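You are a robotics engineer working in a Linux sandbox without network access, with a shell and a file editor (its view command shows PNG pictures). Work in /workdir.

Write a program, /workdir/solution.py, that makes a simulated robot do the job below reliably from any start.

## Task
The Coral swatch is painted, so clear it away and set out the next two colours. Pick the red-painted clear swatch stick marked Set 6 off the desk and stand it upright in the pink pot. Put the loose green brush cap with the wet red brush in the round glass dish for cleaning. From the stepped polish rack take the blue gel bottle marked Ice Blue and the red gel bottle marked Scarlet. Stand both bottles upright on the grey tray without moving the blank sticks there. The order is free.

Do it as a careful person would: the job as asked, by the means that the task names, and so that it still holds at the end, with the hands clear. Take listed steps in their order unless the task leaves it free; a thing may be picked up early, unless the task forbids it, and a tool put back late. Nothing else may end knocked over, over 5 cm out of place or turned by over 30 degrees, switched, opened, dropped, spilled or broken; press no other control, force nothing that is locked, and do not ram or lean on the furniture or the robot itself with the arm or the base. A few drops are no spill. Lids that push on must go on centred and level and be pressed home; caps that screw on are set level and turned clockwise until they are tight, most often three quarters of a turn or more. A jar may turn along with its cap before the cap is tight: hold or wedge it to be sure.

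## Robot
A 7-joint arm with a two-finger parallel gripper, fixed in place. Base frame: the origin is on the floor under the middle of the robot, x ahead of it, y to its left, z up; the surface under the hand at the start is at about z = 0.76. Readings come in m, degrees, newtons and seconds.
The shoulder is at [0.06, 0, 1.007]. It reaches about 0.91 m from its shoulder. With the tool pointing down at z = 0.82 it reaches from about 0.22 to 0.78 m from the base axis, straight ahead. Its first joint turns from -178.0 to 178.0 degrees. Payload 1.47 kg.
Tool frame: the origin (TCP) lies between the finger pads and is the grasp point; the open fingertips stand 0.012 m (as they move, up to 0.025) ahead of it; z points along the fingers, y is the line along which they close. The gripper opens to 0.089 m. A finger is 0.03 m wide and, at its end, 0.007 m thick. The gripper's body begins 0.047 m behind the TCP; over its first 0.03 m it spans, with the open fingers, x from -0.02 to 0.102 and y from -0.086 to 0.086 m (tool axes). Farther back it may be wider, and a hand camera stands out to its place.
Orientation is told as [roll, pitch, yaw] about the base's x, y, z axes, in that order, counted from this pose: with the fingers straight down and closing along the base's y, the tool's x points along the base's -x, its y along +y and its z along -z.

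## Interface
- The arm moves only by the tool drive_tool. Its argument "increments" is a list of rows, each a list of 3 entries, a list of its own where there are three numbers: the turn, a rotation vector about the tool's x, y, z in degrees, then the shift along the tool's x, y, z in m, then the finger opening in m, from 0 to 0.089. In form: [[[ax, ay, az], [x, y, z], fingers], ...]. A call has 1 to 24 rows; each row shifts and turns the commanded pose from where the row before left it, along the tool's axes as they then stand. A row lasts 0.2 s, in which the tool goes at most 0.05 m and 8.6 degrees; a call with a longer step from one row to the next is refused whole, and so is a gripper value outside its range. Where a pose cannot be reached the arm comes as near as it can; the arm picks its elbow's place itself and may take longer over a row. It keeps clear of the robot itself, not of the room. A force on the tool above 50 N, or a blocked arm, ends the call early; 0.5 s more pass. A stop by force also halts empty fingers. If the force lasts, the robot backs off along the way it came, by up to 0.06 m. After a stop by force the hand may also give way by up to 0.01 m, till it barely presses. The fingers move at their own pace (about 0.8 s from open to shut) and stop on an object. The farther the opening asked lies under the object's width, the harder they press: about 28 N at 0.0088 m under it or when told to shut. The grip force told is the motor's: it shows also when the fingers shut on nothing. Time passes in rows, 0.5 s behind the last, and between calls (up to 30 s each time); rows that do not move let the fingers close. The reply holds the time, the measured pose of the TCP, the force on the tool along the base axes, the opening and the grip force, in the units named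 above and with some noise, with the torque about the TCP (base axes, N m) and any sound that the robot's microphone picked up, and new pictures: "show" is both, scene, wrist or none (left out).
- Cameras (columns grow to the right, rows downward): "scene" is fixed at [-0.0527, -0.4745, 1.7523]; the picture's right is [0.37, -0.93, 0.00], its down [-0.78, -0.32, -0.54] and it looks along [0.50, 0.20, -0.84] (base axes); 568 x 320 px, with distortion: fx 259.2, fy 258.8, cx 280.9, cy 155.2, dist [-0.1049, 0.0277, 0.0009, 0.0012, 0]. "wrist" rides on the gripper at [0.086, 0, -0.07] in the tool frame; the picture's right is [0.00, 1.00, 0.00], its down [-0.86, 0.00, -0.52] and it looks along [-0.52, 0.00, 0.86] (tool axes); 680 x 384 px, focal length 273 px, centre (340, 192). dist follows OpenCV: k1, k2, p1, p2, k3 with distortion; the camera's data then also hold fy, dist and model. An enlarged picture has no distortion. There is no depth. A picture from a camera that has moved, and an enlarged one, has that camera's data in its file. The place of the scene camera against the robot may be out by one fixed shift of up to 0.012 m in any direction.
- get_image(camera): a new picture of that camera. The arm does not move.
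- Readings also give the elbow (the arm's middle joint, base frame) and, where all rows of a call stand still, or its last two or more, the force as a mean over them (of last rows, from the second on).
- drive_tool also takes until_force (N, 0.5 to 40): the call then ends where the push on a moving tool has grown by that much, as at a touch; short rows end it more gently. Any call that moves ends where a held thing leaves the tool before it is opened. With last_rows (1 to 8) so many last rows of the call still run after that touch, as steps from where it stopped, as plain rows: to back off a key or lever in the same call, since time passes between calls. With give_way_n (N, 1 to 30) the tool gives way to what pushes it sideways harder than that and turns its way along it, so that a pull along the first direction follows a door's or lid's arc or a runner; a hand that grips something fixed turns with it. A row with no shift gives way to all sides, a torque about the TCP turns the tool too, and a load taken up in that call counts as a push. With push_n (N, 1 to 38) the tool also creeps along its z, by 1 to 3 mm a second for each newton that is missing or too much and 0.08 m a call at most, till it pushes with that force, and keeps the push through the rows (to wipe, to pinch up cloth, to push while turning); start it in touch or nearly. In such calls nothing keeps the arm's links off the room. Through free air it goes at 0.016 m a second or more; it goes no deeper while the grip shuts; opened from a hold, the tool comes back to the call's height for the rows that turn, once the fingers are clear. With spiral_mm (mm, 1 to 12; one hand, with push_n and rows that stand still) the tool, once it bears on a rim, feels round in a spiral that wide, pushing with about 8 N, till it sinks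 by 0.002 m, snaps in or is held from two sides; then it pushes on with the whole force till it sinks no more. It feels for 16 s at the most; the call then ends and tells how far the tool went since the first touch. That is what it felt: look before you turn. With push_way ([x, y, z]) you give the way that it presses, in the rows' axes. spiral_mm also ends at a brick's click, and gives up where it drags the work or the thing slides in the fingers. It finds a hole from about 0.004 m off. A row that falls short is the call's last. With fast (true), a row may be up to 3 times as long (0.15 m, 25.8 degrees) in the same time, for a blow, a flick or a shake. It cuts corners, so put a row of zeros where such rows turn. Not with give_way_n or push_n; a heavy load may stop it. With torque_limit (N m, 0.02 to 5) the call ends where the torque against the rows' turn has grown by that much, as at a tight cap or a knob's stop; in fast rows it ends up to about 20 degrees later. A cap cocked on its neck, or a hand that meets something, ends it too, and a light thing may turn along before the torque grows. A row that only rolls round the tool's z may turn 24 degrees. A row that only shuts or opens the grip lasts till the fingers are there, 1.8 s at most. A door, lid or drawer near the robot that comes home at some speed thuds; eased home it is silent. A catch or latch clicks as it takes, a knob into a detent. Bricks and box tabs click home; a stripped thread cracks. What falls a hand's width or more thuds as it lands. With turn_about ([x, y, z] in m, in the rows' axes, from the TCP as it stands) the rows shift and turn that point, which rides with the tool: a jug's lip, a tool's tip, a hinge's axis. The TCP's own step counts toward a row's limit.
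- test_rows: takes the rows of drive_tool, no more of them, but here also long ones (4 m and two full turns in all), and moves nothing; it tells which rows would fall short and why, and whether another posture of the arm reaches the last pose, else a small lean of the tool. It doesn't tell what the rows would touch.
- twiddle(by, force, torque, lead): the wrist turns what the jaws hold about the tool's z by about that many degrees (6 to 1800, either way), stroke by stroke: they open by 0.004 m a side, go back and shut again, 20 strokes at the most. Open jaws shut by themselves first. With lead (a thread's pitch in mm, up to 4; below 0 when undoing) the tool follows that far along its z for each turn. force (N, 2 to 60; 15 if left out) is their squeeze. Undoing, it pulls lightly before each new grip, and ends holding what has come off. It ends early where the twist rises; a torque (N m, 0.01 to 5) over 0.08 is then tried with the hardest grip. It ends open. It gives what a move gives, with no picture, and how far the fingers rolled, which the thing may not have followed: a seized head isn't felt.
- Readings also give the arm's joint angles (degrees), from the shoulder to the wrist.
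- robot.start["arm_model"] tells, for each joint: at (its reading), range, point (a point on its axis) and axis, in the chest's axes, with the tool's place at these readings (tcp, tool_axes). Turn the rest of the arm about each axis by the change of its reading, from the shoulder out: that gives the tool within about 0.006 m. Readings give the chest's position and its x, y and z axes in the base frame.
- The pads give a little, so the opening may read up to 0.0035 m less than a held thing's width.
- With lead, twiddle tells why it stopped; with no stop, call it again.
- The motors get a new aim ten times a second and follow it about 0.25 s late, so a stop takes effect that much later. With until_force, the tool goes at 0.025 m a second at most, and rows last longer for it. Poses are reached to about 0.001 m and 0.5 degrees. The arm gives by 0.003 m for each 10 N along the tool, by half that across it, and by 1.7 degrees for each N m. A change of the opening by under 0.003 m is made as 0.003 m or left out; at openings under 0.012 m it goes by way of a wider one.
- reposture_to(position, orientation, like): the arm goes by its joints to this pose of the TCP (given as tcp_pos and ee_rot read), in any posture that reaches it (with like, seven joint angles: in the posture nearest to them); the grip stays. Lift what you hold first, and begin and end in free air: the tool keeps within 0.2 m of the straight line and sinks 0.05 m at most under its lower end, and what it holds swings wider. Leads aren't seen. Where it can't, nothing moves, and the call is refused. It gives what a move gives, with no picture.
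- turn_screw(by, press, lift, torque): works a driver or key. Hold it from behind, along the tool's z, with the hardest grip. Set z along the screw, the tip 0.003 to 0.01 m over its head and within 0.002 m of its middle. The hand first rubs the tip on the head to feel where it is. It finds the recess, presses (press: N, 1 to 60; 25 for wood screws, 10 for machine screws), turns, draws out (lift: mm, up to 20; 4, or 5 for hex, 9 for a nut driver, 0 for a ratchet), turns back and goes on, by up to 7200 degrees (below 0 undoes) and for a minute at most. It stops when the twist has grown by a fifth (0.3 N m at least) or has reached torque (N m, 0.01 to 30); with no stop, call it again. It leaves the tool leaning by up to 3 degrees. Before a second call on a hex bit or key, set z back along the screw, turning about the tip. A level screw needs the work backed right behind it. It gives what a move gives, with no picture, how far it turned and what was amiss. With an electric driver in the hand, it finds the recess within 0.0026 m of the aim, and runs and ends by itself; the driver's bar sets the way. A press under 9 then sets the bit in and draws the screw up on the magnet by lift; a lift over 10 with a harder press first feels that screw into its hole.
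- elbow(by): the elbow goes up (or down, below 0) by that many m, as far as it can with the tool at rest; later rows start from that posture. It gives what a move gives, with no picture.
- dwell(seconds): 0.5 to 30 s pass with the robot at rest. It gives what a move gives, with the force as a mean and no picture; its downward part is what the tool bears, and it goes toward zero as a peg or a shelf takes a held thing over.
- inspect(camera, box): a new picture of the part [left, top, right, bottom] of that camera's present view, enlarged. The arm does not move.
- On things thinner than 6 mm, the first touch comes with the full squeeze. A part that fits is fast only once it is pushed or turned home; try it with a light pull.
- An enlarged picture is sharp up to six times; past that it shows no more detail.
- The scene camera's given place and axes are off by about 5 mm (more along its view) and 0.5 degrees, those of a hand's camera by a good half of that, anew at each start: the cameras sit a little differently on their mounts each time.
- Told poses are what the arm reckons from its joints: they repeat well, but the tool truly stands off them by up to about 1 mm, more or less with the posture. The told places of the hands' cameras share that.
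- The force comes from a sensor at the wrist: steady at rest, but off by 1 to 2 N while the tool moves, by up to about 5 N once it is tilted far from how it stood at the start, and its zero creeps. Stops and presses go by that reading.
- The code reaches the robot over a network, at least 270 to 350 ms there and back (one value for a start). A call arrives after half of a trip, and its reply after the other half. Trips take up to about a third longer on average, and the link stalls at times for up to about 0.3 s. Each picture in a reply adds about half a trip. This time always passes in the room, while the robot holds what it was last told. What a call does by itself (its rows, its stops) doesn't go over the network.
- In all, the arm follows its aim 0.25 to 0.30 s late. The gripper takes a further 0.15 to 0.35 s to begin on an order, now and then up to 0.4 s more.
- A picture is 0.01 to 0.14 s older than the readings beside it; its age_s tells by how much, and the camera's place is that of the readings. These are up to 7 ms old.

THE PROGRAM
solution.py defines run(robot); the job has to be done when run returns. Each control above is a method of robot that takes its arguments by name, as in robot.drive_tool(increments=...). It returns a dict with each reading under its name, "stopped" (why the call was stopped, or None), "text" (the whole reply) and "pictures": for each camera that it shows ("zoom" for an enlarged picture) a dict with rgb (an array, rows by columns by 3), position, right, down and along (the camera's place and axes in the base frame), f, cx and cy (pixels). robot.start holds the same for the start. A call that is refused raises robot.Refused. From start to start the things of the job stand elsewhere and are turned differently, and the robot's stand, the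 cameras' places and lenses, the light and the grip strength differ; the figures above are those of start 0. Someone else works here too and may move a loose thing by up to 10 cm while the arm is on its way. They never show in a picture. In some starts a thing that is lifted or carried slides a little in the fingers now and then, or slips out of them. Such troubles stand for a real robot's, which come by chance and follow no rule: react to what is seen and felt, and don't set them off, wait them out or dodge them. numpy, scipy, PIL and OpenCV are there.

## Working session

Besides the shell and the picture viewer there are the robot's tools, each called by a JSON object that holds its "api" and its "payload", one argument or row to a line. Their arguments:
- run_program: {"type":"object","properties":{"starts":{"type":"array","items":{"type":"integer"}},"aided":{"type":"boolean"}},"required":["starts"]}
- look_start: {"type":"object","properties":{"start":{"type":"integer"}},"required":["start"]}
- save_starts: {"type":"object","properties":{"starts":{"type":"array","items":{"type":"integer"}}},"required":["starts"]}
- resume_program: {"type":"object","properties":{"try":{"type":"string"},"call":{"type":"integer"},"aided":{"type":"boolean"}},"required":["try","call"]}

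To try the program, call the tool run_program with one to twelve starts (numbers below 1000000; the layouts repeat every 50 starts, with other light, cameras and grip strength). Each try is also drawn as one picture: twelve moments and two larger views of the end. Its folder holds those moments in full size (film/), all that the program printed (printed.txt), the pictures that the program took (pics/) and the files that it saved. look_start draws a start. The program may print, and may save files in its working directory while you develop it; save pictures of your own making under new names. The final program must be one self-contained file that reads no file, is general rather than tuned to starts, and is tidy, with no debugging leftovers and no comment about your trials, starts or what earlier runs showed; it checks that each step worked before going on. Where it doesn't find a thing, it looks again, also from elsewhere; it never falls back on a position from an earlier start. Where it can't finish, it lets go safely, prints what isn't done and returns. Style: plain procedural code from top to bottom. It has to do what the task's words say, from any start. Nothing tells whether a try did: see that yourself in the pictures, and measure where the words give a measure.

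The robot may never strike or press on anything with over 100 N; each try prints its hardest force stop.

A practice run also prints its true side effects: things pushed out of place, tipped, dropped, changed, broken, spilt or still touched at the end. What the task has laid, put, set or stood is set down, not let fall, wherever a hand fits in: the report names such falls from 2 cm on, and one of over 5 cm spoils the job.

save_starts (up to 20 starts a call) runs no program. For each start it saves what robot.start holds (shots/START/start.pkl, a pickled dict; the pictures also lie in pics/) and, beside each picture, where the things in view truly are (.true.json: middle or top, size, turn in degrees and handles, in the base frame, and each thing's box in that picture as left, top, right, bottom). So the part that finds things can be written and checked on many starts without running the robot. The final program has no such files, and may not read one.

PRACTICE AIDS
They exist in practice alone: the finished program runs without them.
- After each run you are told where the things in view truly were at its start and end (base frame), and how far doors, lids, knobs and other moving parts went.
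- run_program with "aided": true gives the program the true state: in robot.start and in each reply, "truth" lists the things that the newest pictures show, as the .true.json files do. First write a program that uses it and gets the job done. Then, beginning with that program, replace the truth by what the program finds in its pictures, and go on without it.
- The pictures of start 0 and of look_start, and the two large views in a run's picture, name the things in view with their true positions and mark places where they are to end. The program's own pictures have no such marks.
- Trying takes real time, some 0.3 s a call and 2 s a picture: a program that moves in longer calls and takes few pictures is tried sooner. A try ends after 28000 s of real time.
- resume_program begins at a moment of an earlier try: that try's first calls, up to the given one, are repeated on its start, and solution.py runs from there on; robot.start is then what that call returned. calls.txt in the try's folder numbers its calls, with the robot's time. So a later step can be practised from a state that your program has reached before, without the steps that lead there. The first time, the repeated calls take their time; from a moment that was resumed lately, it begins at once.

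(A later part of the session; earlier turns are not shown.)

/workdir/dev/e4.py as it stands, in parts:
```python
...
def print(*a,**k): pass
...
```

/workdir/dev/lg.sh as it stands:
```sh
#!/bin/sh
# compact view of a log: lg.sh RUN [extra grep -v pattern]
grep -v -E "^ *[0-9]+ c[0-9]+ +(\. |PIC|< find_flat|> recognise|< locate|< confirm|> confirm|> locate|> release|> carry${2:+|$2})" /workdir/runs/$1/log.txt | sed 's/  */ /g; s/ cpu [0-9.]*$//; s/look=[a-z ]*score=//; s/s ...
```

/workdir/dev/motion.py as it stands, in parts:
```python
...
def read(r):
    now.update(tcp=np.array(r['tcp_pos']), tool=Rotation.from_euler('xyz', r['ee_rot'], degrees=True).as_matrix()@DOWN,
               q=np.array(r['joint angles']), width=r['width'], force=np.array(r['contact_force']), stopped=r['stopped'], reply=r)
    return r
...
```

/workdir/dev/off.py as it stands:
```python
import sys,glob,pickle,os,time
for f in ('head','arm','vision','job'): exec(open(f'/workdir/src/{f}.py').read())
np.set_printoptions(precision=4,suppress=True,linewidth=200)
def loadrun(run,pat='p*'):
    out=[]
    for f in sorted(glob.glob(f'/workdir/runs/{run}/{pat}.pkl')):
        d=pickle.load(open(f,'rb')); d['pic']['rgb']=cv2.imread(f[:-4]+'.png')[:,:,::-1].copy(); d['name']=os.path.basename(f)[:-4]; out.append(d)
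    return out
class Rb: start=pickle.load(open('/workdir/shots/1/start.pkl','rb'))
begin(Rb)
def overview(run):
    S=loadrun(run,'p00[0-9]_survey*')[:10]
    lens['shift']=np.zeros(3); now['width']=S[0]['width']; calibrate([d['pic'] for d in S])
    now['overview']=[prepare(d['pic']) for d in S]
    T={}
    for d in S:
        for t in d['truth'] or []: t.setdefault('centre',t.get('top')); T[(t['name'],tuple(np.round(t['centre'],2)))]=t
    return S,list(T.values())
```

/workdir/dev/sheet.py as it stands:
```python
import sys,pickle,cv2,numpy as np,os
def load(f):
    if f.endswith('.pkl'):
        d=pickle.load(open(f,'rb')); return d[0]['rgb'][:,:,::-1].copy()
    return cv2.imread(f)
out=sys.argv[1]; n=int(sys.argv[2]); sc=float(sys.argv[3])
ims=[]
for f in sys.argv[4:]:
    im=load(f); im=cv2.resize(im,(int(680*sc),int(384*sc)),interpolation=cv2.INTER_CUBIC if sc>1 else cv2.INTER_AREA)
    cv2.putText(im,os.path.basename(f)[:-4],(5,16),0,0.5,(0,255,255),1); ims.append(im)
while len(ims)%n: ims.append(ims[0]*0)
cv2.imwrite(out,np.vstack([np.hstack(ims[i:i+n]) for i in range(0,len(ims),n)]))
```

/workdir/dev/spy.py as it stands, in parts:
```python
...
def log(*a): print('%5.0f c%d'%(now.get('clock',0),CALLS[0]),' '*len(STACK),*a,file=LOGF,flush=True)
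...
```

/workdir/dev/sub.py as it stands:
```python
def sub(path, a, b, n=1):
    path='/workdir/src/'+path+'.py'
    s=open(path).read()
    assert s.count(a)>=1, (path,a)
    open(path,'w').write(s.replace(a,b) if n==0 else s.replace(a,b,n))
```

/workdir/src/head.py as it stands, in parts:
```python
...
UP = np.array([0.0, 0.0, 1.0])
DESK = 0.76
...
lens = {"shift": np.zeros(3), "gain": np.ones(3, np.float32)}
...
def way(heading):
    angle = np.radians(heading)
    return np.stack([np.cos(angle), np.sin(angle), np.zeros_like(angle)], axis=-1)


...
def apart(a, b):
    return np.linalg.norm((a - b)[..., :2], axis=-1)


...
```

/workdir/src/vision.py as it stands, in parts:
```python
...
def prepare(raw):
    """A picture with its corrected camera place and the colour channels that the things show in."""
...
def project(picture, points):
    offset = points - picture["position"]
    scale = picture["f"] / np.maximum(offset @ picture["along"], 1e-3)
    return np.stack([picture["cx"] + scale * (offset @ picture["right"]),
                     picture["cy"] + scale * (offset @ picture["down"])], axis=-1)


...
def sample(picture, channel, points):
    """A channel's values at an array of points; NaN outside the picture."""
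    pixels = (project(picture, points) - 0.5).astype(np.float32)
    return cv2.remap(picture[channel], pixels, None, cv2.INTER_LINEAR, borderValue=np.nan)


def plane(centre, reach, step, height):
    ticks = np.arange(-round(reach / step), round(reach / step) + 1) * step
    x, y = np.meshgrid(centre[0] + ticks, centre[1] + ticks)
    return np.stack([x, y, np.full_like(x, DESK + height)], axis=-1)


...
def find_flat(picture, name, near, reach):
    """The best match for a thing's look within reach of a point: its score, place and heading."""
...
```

{"api": "run_program", "payload": {
  "starts": [66,67,68,19,51,103],
  "aided": true
}}

```text
start 66: the program ran to its end; ended at 502 s after 301 calls; force stops 0; side effects: none; picture: runs/052_start66/film.png
truly, at the start (base frame, m): swatch stick middle [0.32, -0.296, 0.762], turned -107.0 degrees; brush pot middle [0.299, 0.122, 0.798], turned 35.0 degrees; gel polish bottle middle [0.84, 0.179, 0.785], turned -121.0 degrees; swatch tray top [0.58, -0.595, 0.763], turned -90.0 degrees; gel polish bottle middle [0.908, 0.138, 0.817], turned -106.0 degrees; brush cap middle [0.566, -0.336, 0.768], turned 16.0 degrees; glass dish middle [0.323, -0.575, 0.775], turned -7.0 degrees; marker pen middle [0.501, -0.061, 0.766], turned 17.0 degrees; marker cap middle [0.517, -0.112, 0.766], turned 17.0 degrees; gel polish box lid middle [0.614, -0.058, 0.779], turned to -0.0 degrees (shut 0.0, open 150.0); emery board middle [0.5, 0.18, 0.762], turned -82.0 degrees; gel polish box middle [0.616, -0.057, 0.769], turned -72.0 degrees; mixing cup middle [0.679, -0.038, 0.768], turned -90.0 degrees; nail buffer middle [0.708, -0.052, 0.779], turned -87.0 degrees
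truly, at the end (base frame, m): brush pot middle [0.299, 0.122, 0.798], turned 35.0 degrees; gel polish bottle middle [0.531, -0.612, 0.783], turned 173.0 degrees; swatch tray top [0.58, -0.595, 0.763], turned -90.0 degrees; gel polish bottle middle [0.528, -0.555, 0.783], turned -165.0 degrees; brush cap middle [0.325, -0.579, 0.783], turned 25.0 degrees; glass dish middle [0.323, -0.575, 0.775], turned -7.0 degrees; brush cap middle [0.528, -0.555, 0.797], turned -165.0 degrees; brush cap middle [0.531, -0.612, 0.797], turned 173.0 degrees; swatch stick middle [0.555, -0.597, 0.765], turned 86.0 degrees; swatch stick middle [0.582, -0.595, 0.765], turned 91.0 degrees; swatch tray middle [0.58, -0.595, 0.764], turned -90.0 degrees; swatch stick middle [0.609, -0.597, 0.765], turned 88.0 degrees; swatch stick middle [0.636, -0.595, 0.765], turned 93.0 degrees; gel polish bottle middle [0.507, -0.473, 0.78], turned -127.0 degrees; brush cap middle [0.646, -0.421, 0.794], turned -89.0 degrees; brush cap middle [0.673, -0.419, 0.794], turned 3.0 degrees
truly, parts that move: gel polish box lid turns from 0 (shut) to 150 (open) degrees: -0 at the start, -0 to -0 on the way, -0 at the end; nail tip case lid turns from 0 (shut) to 115 (open) degrees: -0 at the start, -0 to -0 on the way, -0 at the end; ten second key slides from 0 (shut) to 2 (open) mm: -0 at the start, -0 to -0 on the way, -0 at the end; thirty second key slides from 0 (shut) to 2 (open) mm: -0 at the start, -0 to -0 on the way, -0 at the end; sixty second key slides from 0 (shut) to 2 (open) mm: -0 at the start, -0 to -0 on the way, -0 at the end; low heat key slides from 0 (shut) to 2 (open) mm: -0 at the start, -0 to -0 on the way, -0 at the end; cleanser pump slides from 0 (shut) to 12 (open) mm: -0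 at the start, -0 to -0 on the way, -0 at the end
Done: swatch stick upright in the pink pot.
Done: brush cap in the glass dish.
Done: Ice Blue bottle on the tray.
Done: Scarlet bottle on the tray.
t 501.6 pics 89 cpu 57

start 67: the program ran to its end; ended at 461 s after 280 calls; force stops 0; side effects: none; picture: runs/052_start67/film.png
truly, at the start (base frame, m): swatch stick middle [0.373, -0.153, 0.762], turned 168.0 degrees; brush pot middle [0.243, 0.02, 0.798], turned 22.0 degrees; gel polish bottle middle [0.84, 0.179, 0.785], turned -121.0 degrees; swatch tray top [0.58, -0.595, 0.763], turned -90.0 degrees; gel polish bottle middle [0.908, 0.138, 0.817], turned -106.0 degrees; brush cap middle [0.566, -0.336, 0.768], turned 16.0 degrees; glass dish middle [0.301, -0.237, 0.775], turned 73.0 degrees; gel polish bottle middle [0.534, -0.451, 0.78], turned -104.0 degrees; brush cap middle [0.646, -0.421, 0.794], turned -89.0 degrees; brush cap middle [0.673, -0.42, 0.794], turned 3.0 degrees; base coat bottle middle [0.646, -0.421, 0.78], turned -89.0 degrees; marker cap middle [0.517, -0.112, 0.766], turned 17.0 degrees; top coat bottle middle [0.673, -0.42, 0.78], turned 3.0 degrees; business card middle [0.667, -0.346, 0.76], turned -120.0 degrees; swatch stick middle [0.555, -0.597, 0.765], turned 86.0 degrees; swatch stick middle [0.582, -0.595, 0.765], turned 91.0 degrees
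truly, at the end (base frame, m): brush pot middle [0.243, 0.02, 0.798], turned 23.0 degrees; gel polish bottle middle [0.528, -0.637, 0.783], turned 172.0 degrees; swatch tray top [0.58, -0.595, 0.763], turned -90.0 degrees; gel polish bottle middle [0.526, -0.555, 0.783], turned -165.0 degrees; glass dish middle [0.301, -0.237, 0.775], turned 73.0 degrees; brush cap middle [0.526, -0.555, 0.797], turned -165.0 degrees; brush cap middle [0.528, -0.637, 0.797], turned 172.0 degrees; swatch stick middle [0.555, -0.597, 0.765], turned 86.0 degrees; swatch stick middle [0.582, -0.595, 0.765], turned 91.0 degrees; swatch tray middle [0.58, -0.595, 0.764], turned -90.0 degrees; swatch stick middle [0.609, -0.597, 0.765], turned 88.0 degrees; swatch stick middle [0.636, -0.595, 0.765], turned 93.0 degrees; gel polish bottle middle [0.534, -0.451, 0.78], turned -104.0 degrees; brush cap middle [0.646, -0.421, 0.794], turned -89.0 degrees; brush cap middle [0.673, -0.42, 0.794], turned 3.0 degrees; cleanser pump middle [0.799, -0.58, 0.888], slid to -0.0 (shut 0.0, open 0.012)
truly, parts that move: gel polish box lid turns from 0 (shut) to 150 (open) degrees: -0 at the start, -0 to -0 on the way, -0 at the end; nail tip case lid turns from 0 (shut) to 115 (open) degrees: -0 at the start, -0 to -0 on the way, -0 at the end; ten second key slides from 0 (shut) to 2 (open) mm: -0 at the start, -0 to -0 on the way, -0 at the end; thirty second key slides from 0 (shut) to 2 (open) mm: -0 at the start, -0 to -0 on the way, -0 at the end; sixty second key slides from 0 (shut) to 2 (open) mm: -0 at the start, -0 to -0 on the way, -0 at the end; low heat key slides from 0 (shut) to 2 (open) mm: -0 at the start, -0 to -0 on the way, -0 at the end; cleanser pump slides from 0 (shut) to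 12 (open) mm: -0 at the start, -0 to -0 on the way, -0 at the end
Setback with the swatch stick: the swatch stick has been moved.
Done: swatch stick upright in the pink pot.
Done: brush cap in the glass dish.
Done: Ice Blue bottle on the tray.
Done: Scarlet bottle on the tray.
t 461.1 pics 81 cpu 59

start 68: the program ran to its end; ended at 517 s after 304 calls; force stops 0; side effects: none; picture: runs/052_start68/film.png
truly, at the start (base frame, m): brush pot middle [0.368, 0.083, 0.798], turned 132.0 degrees; gel polish bottle middle [0.84, 0.179, 0.785], turned -121.0 degrees; swatch tray top [0.58, -0.595, 0.763], turned -90.0 degrees; gel polish bottle middle [0.908, 0.138, 0.817], turned -106.0 degrees; brush cap middle [0.566, -0.336, 0.768], turned 16.0 degrees; glass dish middle [0.398, -0.541, 0.775], turned 39.0 degrees; marker cap middle [0.517, -0.112, 0.766], turned 17.0 degrees; gel polish bottle middle [0.618, -0.311, 0.78], turned -62.0 degrees; marker pen middle [0.501, -0.061, 0.766], turned 17.0 degrees; ten second key middle [0.751, -0.162, 0.851], slid to -0.0 (shut 0.0, open 0.002); low heat key middle [0.757, -0.222, 0.851], slid to -0.0 (shut 0.0, open 0.002); gel polish box lid middle [0.614, -0.058, 0.779], turned to -0.0 degrees (shut 0.0, open 150.0); thirty second key middle [0.766, -0.18, 0.855], slid to -0.0 (shut 0.0, open 0.002); sixty second key middle [0.768, -0.201, 0.855], slid to -0.0 (shut 0.0, open 0.002); gel polish box middle [0.616, -0.057, 0.769], turned -72.0 degrees; brush cap middle [0.646, -0.421, 0.794], turned -89.0 degrees
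truly, at the end (base frame, m): brush pot middle [0.368, 0.083, 0.798], turned 133.0 degrees; gel polish bottle middle [0.53, -0.607, 0.783], turned 173.0 degrees; swatch tray top [0.58, -0.595, 0.763], turned -90.0 degrees; gel polish bottle middle [0.528, -0.553, 0.783], turned -164.0 degrees; brush cap middle [0.398, -0.546, 0.783], turned 34.0 degrees; glass dish middle [0.398, -0.541, 0.775], turned 39.0 degrees; brush cap middle [0.528, -0.553, 0.797], turned -164.0 degrees; brush cap middle [0.53, -0.607, 0.797], turned 173.0 degrees; swatch stick middle [0.555, -0.597, 0.765], turned 86.0 degrees; swatch stick middle [0.582, -0.595, 0.765], turned 91.0 degrees; swatch tray middle [0.58, -0.595, 0.764], turned -90.0 degrees; swatch stick middle [0.609, -0.597, 0.765], turned 88.0 degrees; swatch stick middle [0.636, -0.595, 0.765], turned 93.0 degrees; brush cap middle [0.646, -0.421, 0.794], turned -89.0 degrees; brush cap middle [0.673, -0.42, 0.794], turned 3.0 degrees; cleanser pump middle [0.799, -0.58, 0.888], slid to -0.0 (shut 0.0, open 0.012)
truly, parts that move: ten second key slides from 0 (shut) to 2 (open) mm: -0 at the start, -0 to -0 on the way, -0 at the end; low heat key slides from 0 (shut) to 2 (open) mm: -0 at the start, -0 to -0 on the way, -0 at the end; gel polish box lid turns from 0 (shut) to 150 (open) degrees: -0 at the start, -0 to -0 on the way, -0 at the end; thirty second key slides from 0 (shut) to 2 (open) mm: -0 at the start, -0 to -0 on the way, -0 at the end; sixty second key slides from 0 (shut) to 2 (open) mm: -0 at the start, -0 to -0 on the way, -0 at the end; nail tip case lid turns from 0 (shut) to 115 (open) degrees: -0 at the start, -0 to -0 on the way, -0 at the end; cleanser pump slides from 0 (shut) to 12 (open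) mm: -0 at the start, -0 to -0 on the way, -0 at the end
Done: swatch stick upright in the pink pot.
Done: brush cap in the glass dish.
Done: Ice Blue bottle on the tray.
Done: Scarlet bottle on the tray.
t 517.1 pics 89 cpu 56

start 19: the program ran to its end; ended at 898 s after 627 calls; force stops 0; side effects: none; picture: runs/052_start19/film.png
truly, at the start (base frame, m): swatch stick middle [0.424, -0.343, 0.762], turned -115.0 degrees; brush pot middle [0.312, 0.174, 0.798], turned 158.0 degrees; gel polish bottle middle [0.84, 0.129, 0.785], turned -121.0 degrees; swatch tray top [0.58, -0.645, 0.763], turned -90.0 degrees; gel polish bottle middle [0.908, 0.088, 0.817], turned -106.0 degrees; brush cap middle [0.566, -0.386, 0.768], turned 16.0 degrees; glass dish middle [0.299, -0.311, 0.775], turned 171.0 degrees; marker pen middle [0.5, -0.111, 0.766], turned 17.0 degrees; marker cap middle [0.517, -0.162, 0.766], turned 17.0 degrees
truly, at the end (base frame, m): brush pot middle [0.312, 0.174, 0.798], turned 158.0 degrees; gel polish bottle middle [0.53, -0.636, 0.783], turned 171.0 degrees; swatch tray top [0.58, -0.645, 0.763], turned -90.0 degrees; gel polish bottle middle [0.526, -0.604, 0.783], turned -164.0 degrees; brush cap middle [0.296, -0.315, 0.783], turned -23.0 degrees; glass dish middle [0.299, -0.312, 0.775], turned 171.0 degrees; brush cap middle [0.526, -0.604, 0.797], turned -164.0 degrees; brush cap middle [0.53, -0.636, 0.797], turned 171.0 degrees; swatch stick middle [0.555, -0.647, 0.765], turned 86.0 degrees; swatch stick middle [0.582, -0.645, 0.765], turned 91.0 degrees; swatch tray middle [0.58, -0.645, 0.764], turned -90.0 degrees; swatch stick middle [0.609, -0.647, 0.765], turned 88.0 degrees; swatch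 stick middle [0.636, -0.645, 0.765], turned 93.0 degrees; brush cap middle [0.646, -0.471, 0.794], turned -89.0 degrees; brush cap middle [0.673, -0.47, 0.794], turned 3.0 degrees; cleanser pump middle [0.799, -0.63, 0.888], slid to -0.0 (shut 0.0, open 0.012)
truly, parts that move: gel polish box lid turns from 0 (shut) to 150 (open) degrees: -0 at the start, -0 to -0 on the way, -0 at the end; nail tip case lid turns from 0 (shut) to 115 (open) degrees: -0 at the start, -0 to -0 on the way, -0 at the end; ten second key slides from 0 (shut) to 2 (open) mm: -0 at the start, -0 to -0 on the way, -0 at the end; thirty second key slides from 0 (shut) to 2 (open) mm: -0 at the start, -0 to -0 on the way, -0 at the end; sixty second key slides from 0 (shut) to 2 (open) mm: -0 at the start, -0 to -0 on the way, -0 at the end; low heat key slides from 0 (shut) to 2 (open) mm: -0 at the start, -0 to -0 on the way, -0 at the end; cleanser pump slides from 0 (shut) to 12 (open) mm: -0 at the start, -0 to -0 on the way, -0 at the end
Done: swatch stick upright in the pink pot.
Done: brush cap in the glass dish.
Done: Ice Blue bottle on the tray.
Done: Scarlet bottle on the tray.
t 898.3 pics 205 cpu 85

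start 51: the program ran to its end; ended at 431 s after 255 calls; force stops 0; side effects: none; picture: runs/052_start51/film.png
truly, at the start (base frame, m): swatch stick middle [0.25, -0.305, 0.762], turned -113.0 degrees; brush pot middle [0.312, 0.091, 0.798], turned -99.0 degrees; gel polish bottle middle [0.84, 0.179, 0.785], turned -121.0 degrees; swatch tray top [0.58, -0.595, 0.763], turned -90.0 degrees; gel polish bottle middle [0.908, 0.138, 0.817], turned -106.0 degrees; brush cap middle [0.566, -0.336, 0.768], turned 16.0 degrees; glass dish middle [0.338, -0.572, 0.775], turned -35.0 degrees; gel polish bottle middle [0.511, -0.25, 0.78], turned -3.0 degrees
truly, at the end (base frame, m): brush pot middle [0.312, 0.091, 0.798], turned -99.0 degrees; gel polish bottle middle [0.527, -0.637, 0.783], turned 172.0 degrees; swatch tray top [0.58, -0.595, 0.763], turned -90.0 degrees; gel polish bottle middle [0.526, -0.556, 0.783], turned -165.0 degrees; brush cap middle [0.338, -0.577, 0.783], turned 28.0 degrees; glass dish middle [0.338, -0.572, 0.775], turned -35.0 degrees; brush cap middle [0.526, -0.556, 0.797], turned -165.0 degrees; brush cap middle [0.527, -0.637, 0.797], turned 172.0 degrees; swatch stick middle [0.555, -0.597, 0.765], turned 86.0 degrees; swatch stick middle [0.582, -0.595, 0.765], turned 91.0 degrees; swatch tray middle [0.58, -0.595, 0.764], turned -90.0 degrees; swatch stick middle [0.609, -0.597, 0.765], turned 88.0 degrees; swatch stick middle [0.636, -0.595, 0.765], turned 93.0 degrees; brush cap middle [0.646, -0.421, 0.794], turned -89.0 degrees; brush cap middle [0.673, -0.42, 0.794], turned 3.0 degrees; cleanser pump middle [0.799, -0.58, 0.888], slid to -0.0 (shut 0.0, open 0.012)
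truly, parts that move: gel polish box lid turns from 0 (shut) to 150 (open) degrees: -0 at the start, -0 to -0 on the way, -0 at the end; nail tip case lid turns from 0 (shut) to 115 (open) degrees: -0 at the start, -0 to -0 on the way, -0 at the end; ten second key slides from 0 (shut) to 2 (open) mm: -0 at the start, -0 to -0 on the way, -0 at the end; thirty second key slides from 0 (shut) to 2 (open) mm: -0 at the start, -0 to -0 on the way, -0 at the end; sixty second key slides from 0 (shut) to 2 (open) mm: -0 at the start, -0 to -0 on the way, -0 at the end; low heat key slides from 0 (shut) to 2 (open) mm: -0 at the start, -0 to -0 on the way, -0 at the end; cleanser pump slides from 0 (shut) to 12 (open) mm: -0 at the start, -0 to -0 on the way, -0 at the end
Done: swatch stick upright in the pink pot.
Done: brush cap in the glass dish.
Done: Ice Blue bottle on the tray.
Done: Scarlet bottle on the tray.
t 431.2 pics 75 cpu 54

start 103: the program ran to its end; ended at 841 s after 544 calls; force stops 0; side effects: none; picture: runs/052_start103/film.png
truly, at the start (base frame, m): swatch stick middle [0.367, -0.164, 0.762], turned 101.0 degrees; brush pot middle [0.246, -0.028, 0.798], turned -140.0 degrees; gel polish bottle middle [0.84, 0.179, 0.785], turned -121.0 degrees; swatch tray top [0.58, -0.595, 0.763], turned -90.0 degrees; gel polish bottle middle [0.908, 0.138, 0.817], turned -106.0 degrees; brush cap middle [0.566, -0.336, 0.768], turned 16.0 degrees; glass dish middle [0.406, -0.464, 0.775], turned -162.0 degrees; marker pen middle [0.501, -0.061, 0.766], turned 17.0 degrees; emery board middle [0.5, 0.18, 0.762], turned -82.0 degrees; marker cap middle [0.517, -0.112, 0.766], turned 17.0 degrees; gel polish box lid middle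 [0.614, -0.058, 0.779], turned to -0.0 degrees (shut 0.0, open 150.0)
truly, at the end (base frame, m): brush pot middle [0.246, -0.028, 0.798], turned -140.0 degrees; gel polish bottle middle [0.532, -0.59, 0.783], turned 174.0 degrees; swatch tray top [0.58, -0.594, 0.763], turned -90.0 degrees; gel polish bottle middle [0.526, -0.55, 0.783], turned -165.0 degrees; brush cap middle [0.408, -0.467, 0.782], turned 38.0 degrees; glass dish middle [0.406, -0.465, 0.775], turned -162.0 degrees; brush cap middle [0.532, -0.59, 0.797], turned 174.0 degrees; brush cap middle [0.526, -0.55, 0.797], turned -165.0 degrees; swatch stick middle [0.555, -0.596, 0.765], turned 86.0 degrees; swatch stick middle [0.582, -0.594, 0.765], turned 91.0 degrees; swatch tray middle [0.58, -0.594, 0.764], turned -90.0 degrees; swatch stick middle [0.609, -0.597, 0.765], turned 88.0 degrees; swatch stick middle [0.636, -0.595, 0.765], turned 93.0 degrees; brush cap middle [0.646, -0.421, 0.794], turned -89.0 degrees; brush cap middle [0.673, -0.42, 0.794], turned 3.0 degrees; gel polish bottle middle [0.535, -0.411, 0.78], turned -101.0 degrees
truly, parts that move: gel polish box lid turns from 0 (shut) to 150 (open) degrees: -0 at the start, -0 to -0 on the way, -0 at the end; nail tip case lid turns from 0 (shut) to 115 (open) degrees: -0 at the start, -0 to -0 on the way, -0 at the end; ten second key slides from 0 (shut) to 2 (open) mm: -0 at the start, -0 to -0 on the way, -0 at the end; thirty second key slides from 0 (shut) to 2 (open) mm: -0 at the start, -0 to -0 on the way, -0 at the end; sixty second key slides from 0 (shut) to 2 (open) mm: -0 at the start, -0 to -0 on the way, -0 at the end; low heat key slides from 0 (shut) to 2 (open) mm: -0 at the start, -0 to -0 on the way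, -0 at the end; cleanser pump slides from 0 (shut) to 12 (open) mm: -0 at the start, -0 to -0 on the way, -0 at the end
Setback with the Ice Blue bottle: the fingers met something.
Setback with the Ice Blue bottle: the fingers met something.
Setback with the Ice Blue bottle: the fingers met something.
Setback with the Ice Blue bottle: the fingers met something.
Setback with the Ice Blue bottle: the fingers met something.
Done: swatch stick upright in the pink pot.
Done: brush cap in the glass dish.
NOT DONE: Ice Blue bottle on the tray.
Done: Scarlet bottle on the tray.
t 840.5 pics 147 cpu 70
```

```bash
cd /workdir; python dev/sm.py '052*' | cut -c1-600; dev/lg.sh 052_start103 | grep -A28 "attempt blue" | head -64
```

```text
052_start103 po0.48 di0.81 st0.96 ca0.80 tr0.82 bl0.50!!!!!!! re0.67 fa0.00!!! | pinch_0.066_52@c46 foot26,-1,77 foot26,-1,76 lean11(0.90) lean11(0.91) bottle_is_done=F@c244 bottle_is_done=F@c296 bottle_is_done=F@c351 recover_blue@c380 recover_blue@c414 recover_blue@c455 recover_blue@c489 recover_blue@c530
     inhand ['-13. 0. 21. t72', '-17. -1. 21. t0', '-18. -0. 22. t0', '-16. -0. 23. t0', '-17. -1. 23. t0'] down ['0.824', '0.8241', '0.8238', '0.8341']
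052_start19 po0.69 di0.76 st0.96 ca0.81 tr0.82 bl0.45!!!!!!!!!!!!!!!!!!!!!!!! fa0.00!!!!!!!!!!!!!!!! re0.75 | pinch_0.066_52@c46 foot28,-0,78 foot27,0,77 lean9(0.89) bottle_is_done=F@c175 bottle_is_done=F@c227 survey@c288 bottle_is_done=F@c387 lean10(0.89) bottle_is_done=F@c511 bottle_is_done=F@c559
     inhand ['-12. -1. 19. t72', '-15. -0. 24. t0', '-17. -0. 24. t0', '-15. -1. 24. t0', '-15. -0. 23. t0', '-15. -1. 23. t0', '-16. -1. 23. t0', '-16. -0. 23. t0'] down ['0.8233', '0.8241', '0.8231', '0.823', '0.8226', '0.8238', '0.8368']
052_start51 po0.61 di0.82 st0.96 ca0.80 tr0.74 bl0.65! re0.73 | pinch_0.066_52@c46 foot27,0,78 foot27,2,77 lean10(0.87) lean10(0.87)
     inhand ['-13. 0. 21. t72', '-17. -1. 25. t0', '-15. -0. 23. t0'] down ['0.8247', '0.8232']
052_start66 po0.69 di0.85 st0.96 ca0.78 tr0.81 bl0.47! re0.75 | pinch_0.066_52@c46 foot27,1,77 foot27,2,77 lean12(0.91) lean12(0.91) bottle_is_done=F@c244
     inhand ['-15. 0. 21. t72', '-18. -1. 23. t0', '-16. -0. 21. t0', '-16. -0. 20. t0'] down ['0.8252', '0.8222', '0.8221']
052_start67 po0.53 di0.75 st0.96 ca0.80 tr0.82 bl0.71 re0.74 | slide_stick@c46 pinch_0.045_25_0@c46 recover_stick@c54 pinch_0.066_45@c70 foot33,0,72 foot32,0,71 lean7(0.93) lean7(0.93)
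     inhand ['-14. 0. 21. t71', '-17. 0. 25. t0', '-15. -1. 24. t1'] down ['0.8248', '0.8226']
052_start68 po0.70 di0.83 st0.88 ca0.82 tr0.85 bl0.67! re0.82 | pinch_0.066_52@c46 foot28,0,77 foot27,0,76 lean8(0.82) lean9(0.83) bottle_is_done=F@c247
     inhand ['-15. -1. 22. t72', '-16. -4. 23. t0', '-14. -3. 20. t0', '-17. -3. 21. t0'] down ['0.8239', '0.8207', '0.8231']
 239 c126 > attempt blue fn fn False
 239 c126 > choose_spot True
 252 c132 < recognise = {0.8721 [ 0.5799 -0.5971 0.764 ] h-0.4} TRUE [0.58, -0.595, 0.764] yaw -90.0 tilt 0
 252 c132 < choose_spot = [ 0.5284 -0.6371 0.764 ]
 262 c138 < fit_disc pic blue [0.8358 0.177 0.845 ] = (0.9655,[0.8416 0.178 0.8317])
 262 c138 < recognise = {0.7638 [0.8416 0.178 0.8317] h0} TRUE [0.84, 0.179, 0.785] yaw -121.0 tilt 0
 262 c138 > take_standing blue
 272 c145 < fit_disc pic blue [0.8413 0.1789 0.8317] = (0.9401,[0.8417 0.179 0.8302])
 272 c145 < recognise = {0.7484 [0.8417 0.179 0.8302] h0} TRUE [0.84, 0.179, 0.785] yaw -121.0 tilt 0
 278 c149 < fit_disc pic blue [0.8412 0.1794 0.8302] = (0.9316,[0.8412 0.1792 0.8297])
 278 c149 < recognise = {0.7126 [0.8412 0.1792 0.8297] h0} TRUE [0.84, 0.179, 0.785] yaw -121.0 tilt 0
 282 c151 < take_standing = (55,[ 0.0075 -0. 0.0062])
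 296 c158 INHAND brush cap [-17. -1. 21.] tilt 0 w 0.0151
 296 c159 < fit_disc pic blue [ 0.5295 -0.6351 0.863 ] = (0.8769,[ 0.5291 -0.635 0.8641])
 296 c159 < recognise = {0.7278 [ 0.5291 -0.635 0.8641] h0} TRUE [0.528, -0.635, 0.82] yaw 172.0 tilt 0
 299 c160 > set_down 0.05 1.5
 306 c162 < set_down = True
 312 c166 > bottle_is_done blue
 320 c173 < recognise = {0.8265 [ 0.5803 -0.5968 0.764 ] h0} TRUE [0.58, -0.595, 0.764] yaw -90.0 tilt 0
 320 c175 < fit_disc pic blue [ 0.528 -0.6381 0.828 ] = (0.9678,[ 0.5282 -0.6379 0.8288])
 320 c175 < recognise = {0.6815 [ 0.5282 -0.6379 0.8288] h0} TRUE [0.528, -0.638, 0.783] yaw 172.0 tilt 0
 320 c175 < bottle_is_done = True
 320 c175 < attempt = True
 320 c175 > attempt red fn fn False
 320 c175 > choose_spot False
 328 c181 < recognise = {0.8317 [ 0.5802 -0.5968 0.764 ] h0} TRUE [0.58, -0.595, 0.764] yaw -90.0 tilt 0
 328 c181 < choose_spot = [ 0.5267 -0.5553 0.764 ]
 336 c187 < fit_disc pic red [0.9177 0.1376 0.845 ] = (0.9743,[0.9116 0.1376 0.8597])
 336 c187 < recognise = {0.8713 [0.9116 0.1376 0.8597] h0} TRUE [0.908, 0.138, 0.817] yaw -106.0 tilt 0
--
 412 c236 > attempt blue fn fn True
 412 c236 > bottle_is_done blue
 419 c242 < recognise = {0.8197 [ 0.5803 -0.5969 0.764 ] h0} TRUE [0.58, -0.595, 0.764] yaw -90.0 tilt 0
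 419 c244 < recognise = None
 419 c244 < bottle_is_done = False
 419 c244 > choose_spot True
 427 c250 < recognise = {0.821 [ 0.5802 -0.5969 0.764 ] h0} TRUE [0.58, -0.595, 0.764] yaw -90.0 tilt 0
 427 c250 < choose_spot = [ 0.5302 -0.6144 0.764 ]
 435 c256 < fit_disc pic blue [ 0.5242 -0.6326 0.845 ] = (0.9772,[ 0.528 -0.6384 0.8283])
 435 c256 < recognise = {0.7406 [ 0.528 -0.6384 0.8283] h0} TRUE [0.528, -0.638, 0.783] yaw 172.0 tilt 0
 435 c256 > take_standing blue
 444 c263 < fit_disc pic blue [ 0.5284 -0.6375 0.8283] = (0.9483,[ 0.5287 -0.6378 0.8271])
 444 c263 < recognise = {0.7117 [ 0.5287 -0.6378 0.8271] h0} TRUE [0.528, -0.638, 0.783] yaw 172.0 tilt 0
 449 c267 < fit_disc pic blue [ 0.5244 -0.6324 0.8271] = (0.3495,[ 0.5247 -0.6328 0.8274])
 449 c267 < recognise = None
 452 c270 < fit_disc pic blue [ 0.5292 -0.6377 0.8271] = (0.9341,[ 0.5289 -0.6375 0.8264])
 452 c270 < recognise = {0.4972 [ 0.5289 -0.6375 0.8264] h0} TRUE [0.528, -0.638, 0.783] yaw 172.0 tilt 0
 459 c273 < take_standing = (55,[ 0.0076 -0. 0.0066])
 470 c280 INHAND brush cap [-16. -0. 23.] tilt 0 w 0.0151
 470 c281 < fit_disc pic blue [ 0.5315 -0.6139 0.863 ] = (0.8884,[ 0.5313 -0.6137 0.8647])
 470 c281 < recognise = {0.7462 [ 0.5313 -0.6137 0.8647] h0} TRUE [0.53, -0.614, 0.82] yaw 173.0 tilt 0
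 470 c281 > set_down 0.05 1.5
 478 c283 < set_down = True
 484 c287 > bottle_is_done blue
 492 c294 < recognise = {0.8235 [ 0.58 -0.597 0.764] h0} TRUE [0.58, -0.595, 0.764] yaw -90.0 tilt 0
 492 c296 < recognise = None
 492 c296 < bottle_is_done = False
 492 c296 > choose_spot True
 500 c302 < recognise = {0.8207 [ 0.58 -0.5972 0.764 ] h0} TRUE [0.58, -0.595, 0.764] yaw -90.0 tilt 0
```

```bash
cd /workdir; for r in 103 19 66 68; do echo == $r; grep -B8 "bottle_is_done = False" runs/052_start$r/log.txt | grep -E "PIC|find_flat pic blue|fit_disc" | sed 's/  */ /g' | cut -c1-190 | head -9; done
```

```text
== 103
 419 c243 PIC p069_blue_bottle_is_done_rec
 419 c243 < find_flat pic blue [ 0.5803 -0.5969 0.828 ] 0.1 = {look=blue score=0.6795 place=[ 0.5284 -0.638 0.828 ] heading=0} cpu 0.0
 419 c244 PIC p070_blue_bottle_is_done_rec_z
 419 c244 < find_flat pic blue [ 0.5284 -0.638 0.828 ] 0.008 = {look=blue score=0.4074 place=[ 0.5284 -0.638 0.828 ] heading=0} cpu 0.0
 492 c295 PIC p085_blue_bottle_is_done_rec
 492 c295 < find_flat pic blue [ 0.58 -0.597 0.828] 0.1 = {look=blue score=0.6534 place=[ 0.5304 -0.6143 0.828 ] heading=0} cpu 0.0
 492 c296 PIC p086_blue_bottle_is_done_rec_z
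 492 c296 < find_flat pic blue [ 0.5304 -0.6143 0.828 ] 0.008 = {look=blue score=0.03777 place=[ 0.5312 -0.6087 0.828 ] heading=0} cpu 0.0
 568 c350 PIC p103_blue_bottle_is_done_rec
== 19
 309 c174 PIC p046_blue_bottle_is_done_rec
 309 c174 < find_flat pic blue [ 0.578 -0.6454 0.828 ] 0.1 = {look=blue score=0.6398 place=[ 0.5272 -0.6862 0.828 ] heading=0} cpu 0.0
 309 c175 PIC p047_blue_bottle_is_done_rec_z
 309 c175 < find_flat pic blue [ 0.5272 -0.6862 0.828 ] 0.008 = {look=blue score=0.05155 place=[ 0.5264 -0.687 0.828 ] heading=0} cpu 0.0
 378 c226 PIC p062_blue_bottle_is_done_rec
 378 c226 < find_flat pic blue [ 0.578 -0.6454 0.828 ] 0.1 = {look=blue score=0.4471 place=[ 0.5271 -0.661 0.828 ] heading=0} cpu 0.0
 378 c227 PIC p063_blue_bottle_is_done_rec_z
 378 c227 < find_flat pic blue [ 0.5271 -0.661 0.828 ] 0.008 = {look=blue score=0.4055 place=[ 0.5271 -0.6613 0.828 ] heading=0} cpu 0.0
 582 c386 PIC p124_blue_bottle_is_done_rec
== 66
 421 c243 PIC p069_blue_bottle_is_done_rec
 421 c243 < find_flat pic blue [ 0.5814 -0.598 0.828 ] 0.1 = {look=blue score=0.7215 place=[ 0.5313 -0.638 0.828 ] heading=0} cpu 0.0
 421 c244 PIC p070_blue_bottle_is_done_rec_z
 421 c244 < find_flat pic blue [ 0.5313 -0.638 0.828 ] 0.008 = {look=blue score=0.2461 place=[ 0.5315 -0.6377 0.828 ] heading=0} cpu 0.0
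== 68
 437 c246 PIC p069_blue_bottle_is_done_rec
 437 c246 < find_flat pic blue [ 0.5784 -0.5972 0.828 ] 0.1 = {look=blue score=0.5837 place=[ 0.5262 -0.636 0.828 ] heading=0} cpu 0.0
 437 c247 PIC p070_blue_bottle_is_done_rec_z
 437 c247 < find_flat pic blue [ 0.5262 -0.636 0.828 ] 0.008 = {look=blue score=0.4169 place=[ 0.5262 -0.636 0.828 ] heading=0} cpu 0.0
```

```bash
cd /workdir/runs; python ../dev/sheet.py /tmp/s.png 3 0.6 052_start103/p070*.png 052_start103/p086*.png 052_start19/p047*.png 052_start19/p063*.png 052_start66/p070*.png 052_start68/p070*.png 052_start103/p048*.png 052_start103/p069*.png 052_start19/p046*.png
```

```text
(no output)
```

View /tmp/s.png

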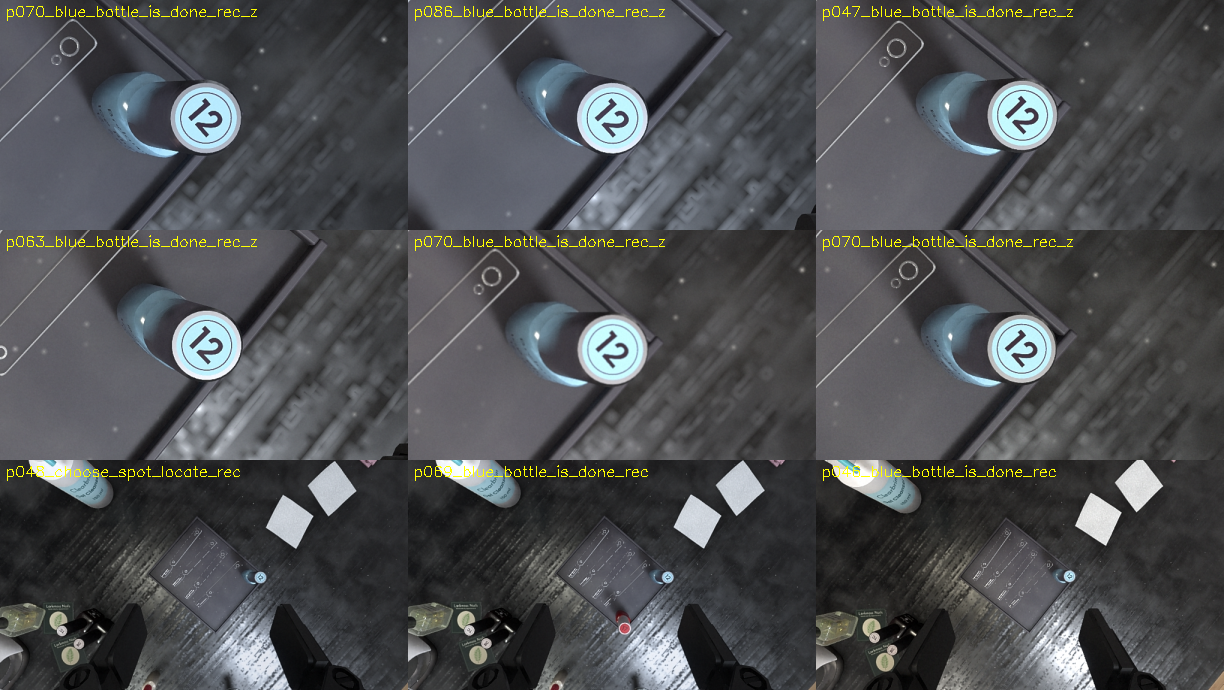

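```bash
cd /workdir
cat > /tmp/px.py <<'E'
exec(open('/workdir/dev/off.py').read())
for run,n in (('052_start103','p070'),('052_start103','p086'),('052_start19','p047'),('052_start66','p070'),('052_start68','p070'),('052_start103','p046'),('052_start103','p036'),('052_start103','p038'),('052_start103','p040')):
    d=loadrun(run,n+'*')[0]; lens.update(d['lens']); P=prepare(d['pic'])
    t=[t for t in d['truth'] if t['name']=='gel polish bottle' and (apart(np.array(t['centre']),np.array([.84,.179,0]))<.01 or t['centre'][1]<-.6)]
    if not t: print(d['name'],'none'); continue
    c=np.array(t[0]['centre'])+UP*0.045
    pts=c+way(np.arange(0,360,10.))*0.0058; px=project(P,pts).astype(int)
    print(d['name'],np.median(d['pic']['rgb'][px[:,1],px[:,0]],axis=0),lens['gain'])
E
python /tmp/px.py; ls dev/ev*.py
```

```text
p070_blue_bottle_is_done_rec_z [185.  235.5 255. ] [1.0085 1.0027 0.9886]
p086_blue_bottle_is_done_rec_z [194. 245. 254.] [1.0085 1.0027 0.9886]
p047_blue_bottle_is_done_rec_z [193.5 219.5 224.5] [0.9824 1.0011 1.0166]
p070_blue_bottle_is_done_rec_z [199.  207.5 217. ] [0.9709 1.0022 1.0285]
p070_blue_bottle_is_done_rec_z [178.5 176.  176. ] [0.9748 0.9987 1.028 ]
p046_blue_bottle_is_done_rec [197.  233.5 255. ] [1.0085 1.0027 0.9886]
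p036_blue_locate_rec [ 93.5  98.5 110.5] [1.0085 1.0027 0.9886]
p038_take_standing_confirm_rec [ 93.  105.  122.5] [1.0085 1.0027 0.9886]
p040_take_standing_confirm_rec [ 97. 104. 116.] [1.0085 1.0027 0.9886]
dev/ev1.py
dev/ev2.py
dev/ev3.py
dev/ev4.py
dev/ev5.py
dev/ev6.py
dev/ev7.py
dev/ev8.py
dev/ev_edge.py
```

```bash
cd /workdir; python - <<'E'
import sys; sys.path.insert(0,'dev')
from sub import sub
sub('vision','''    picture["blue"] = np.clip(np.minimum(green - red, 2 * (blue - green)) / level - 0.08, 0, 0.3) * 4
''','''    over_green = np.where(raw["rgb"][..., 2] > 240, level, 2 * (blue - green))  # not told where blue is overexposed
    picture["blue"] = np.clip(np.minimum(green - red, over_green) / level - 0.08, 0, 0.3) * 4
''')
E
cat > dev/ev9.py <<'E'
exec(open('/workdir/dev/off.py').read())
import re
name=sys.argv[1]; rows=[]
for f in sorted(sum((glob.glob(f'/workdir/runs/{g}/log.txt') for g in sys.argv[2:]),[])):
    run=f.split('/')[-2]; L=open(f).read().split('\n')
    for a,b in zip(L,L[1:]):
        m=re.search(r'< find_flat pic %s \[([^\]]*)\] ([\d.]+) = \{(?:look=[\w ]+ )?score=([-\d.e]+) place=\[([^\]]*)\]'%name,b)
        if m and 'PIC' in a:
            n=a.split()[-1]
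            try: d=loadrun(run,n)[0]
            except Exception: continue
            lens.update(d['lens']); r=find_flat(prepare(d['pic']),name,np.array(m[1].split(),float),float(m[2]))
            rows.append((run,n,float(m[3]),round(r['score'],2),round(float(apart(r['place'],np.array(m[4].split(),float)))*1000),r['place'][:2].round(3).tolist()))
print(len(rows))
for r in rows:
    if r[3]<0.55 or r[4]>2 or r[3]<r[2]-0.05: print(*r)
E
python dev/ev9.py blue '052*' '037*' '032*' '027*' | cut -c1-150
```

```text
439
037_start65 p098_blue_locate_rec 0.5388 0.54 0 [0.846, 0.173]
052_start103 p078_take_standing_confirm_rec_z 0.4447 0.65 7 [0.529, -0.637]
052_start103 p079_take_standing_confirm_rec 0.4171 0.42 0 [0.529, -0.638]
052_start103 p080_take_standing_confirm_rec_z 0.4972 0.5 0 [0.529, -0.638]
052_start103 p086_blue_bottle_is_done_rec_z 0.03777 0.74 6 [0.53, -0.614]
052_start103 p089_blue_locate_rec 0.5472 0.63 20 [0.526, -0.609]
052_start103 p093_blue_locate_rec 0.3919 0.39 0 [0.531, -0.614]
052_start103 p119_blue_locate_rec 0.5697 0.63 19 [0.529, -0.585]
052_start103 p123_blue_locate_rec 0.4228 0.42 0 [0.533, -0.59]
052_start103 p135_blue_locate_rec 0.6003 0.62 20 [0.528, -0.585]
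052_start103 p139_blue_locate_rec 0.4797 0.48 0 [0.532, -0.59]
052_start19 p055_take_standing_confirm_rec_z 0.4386 0.74 6 [0.527, -0.686]
052_start19 p056_take_standing_confirm_rec 0.4482 0.45 0 [0.528, -0.686]
052_start19 p066_blue_locate_rec 0.5729 0.59 19 [0.523, -0.655]
052_start19 p070_blue_locate_rec 0.3709 0.4 11 [0.526, -0.66]
052_start19 p071_blue_locate_rec_z 0.4806 0.51 0 [0.517, -0.657]
052_start19 p074_blue_locate_rec 0.0617 0.06 0 [0.803, 0.07]
052_start19 p076_blue_locate_rec 0.03412 0.03 0 [0.82, 0.069]
052_start19 p078_blue_locate_rec 0.1809 0.18 0 [0.679, -0.125]
052_start19 p080_blue_locate_rec 0.1117 0.11 0 [0.693, -0.109]
052_start19 p082_blue_locate_rec 0.06831 0.07 0 [0.803, 0.072]
052_start19 p084_blue_locate_rec 0.03653 0.04 10 [0.825, 0.077]
052_start19 p086_blue_locate_rec 0.1348 0.14 0 [0.683, -0.113]
052_start19 p088_blue_locate_rec 0.0888 0.09 0 [0.699, -0.099]
052_start19 p099_blue_locate_survey 0.408 0.0 527 [0.178, 0.218]
052_start19 p100_blue_locate_rec 0.6023 0.66 22 [0.522, -0.654]
052_start19 p104_blue_locate_rec 0.5034 0.5 0 [0.512, -0.654]
052_start19 p105_blue_locate_rec_z 0.4588 0.46 0 [0.514, -0.655]
052_start19 p108_blue_locate_rec 0.2007 0.2 0 [0.686, -0.07]
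052_start19 p110_blue_locate_rec 0.2156 0.22 0 [0.709, -0.062]
052_start19 p116_take_standing_confirm_rec 0.3649 0.74 6 [0.527, -0.661]
052_start19 p117_take_standing_confirm_rec_z 0.4244 0.72 6 [0.528, -0.661]
052_start19 p118_take_standing_confirm_rec 0.4578 0.46 0 [0.528, -0.661]
052_start19 p128_blue_locate_rec 0.5611 0.61 19 [0.524, -0.629]
052_start19 p132_blue_locate_rec 0.4082 0.41 0 [0.527, -0.634]
052_start19 p166_blue_bottle_is_done_rec_z 0.03855 0.76 7 [0.525, -0.685]
052_start19 p179_blue_bottle_is_done_rec 0.3936 0.64 13 [0.527, -0.661]
052_start19 p180_blue_bottle_is_done_rec_z 0.3968 0.31 4 [0.543, -0.659]
052_start19 p183_blue_locate_rec 0.6009 0.65 19 [0.523, -0.655]
052_start19 p187_blue_locate_rec 0.4098 0.43 0 [0.526, -0.659]
052_start19 p192_take_standing_confirm_rec_z 0.4087 0.76 6 [0.528, -0.661]
052_start19 p193_take_standing_confirm_rec 0.4935 0.49 0 [0.528, -0.661]
```

```bash
cd /workdir; cat > /tmp/v.py <<'E'
exec(open('/workdir/dev/off.py').read())
out=[]
for run,n in (('052_start19','p179'),('052_start19','p180'),('052_start19','p066'),('052_start19','p070'),('052_start19','p071'),('052_start19','p104'),('052_start19','p105'),('052_start103','p079'),('052_start103','p080'),('052_start19','p056')):
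    d=loadrun(run,n+'*')[0]; lens.update(d['lens']); P=prepare(d['pic'])
    t=[t for t in d['truth'] if t['name']=='gel polish bottle' and t['centre'][1]<-.57 and t['centre'][0]<.6]
    c=np.array(min(t,key=lambda t:t['centre'][1])['centre'])+UP*0.045
    g=plane(c,0.03,0.00025,c[2]-DESK)
    rgb=np.nan_to_num(sample(P,'colours',g)).clip(0,255).astype(np.uint8)[...,::-1]
    b=cv2.cvtColor((np.nan_to_num(sample(P,'blue',g))*210).astype(np.uint8),cv2.COLOR_GRAY2BGR)
    im=np.vstack([rgb,b]).copy(); cv2.putText(im,n,(3,15),0,.5,(0,255,255)); out.append(im)
cv2.imwrite('/tmp/s.png',np.vstack([np.hstack(out[:5]),np.hstack(out[5:])]))
E
python /tmp/v.py
```

```text
(no output)
```

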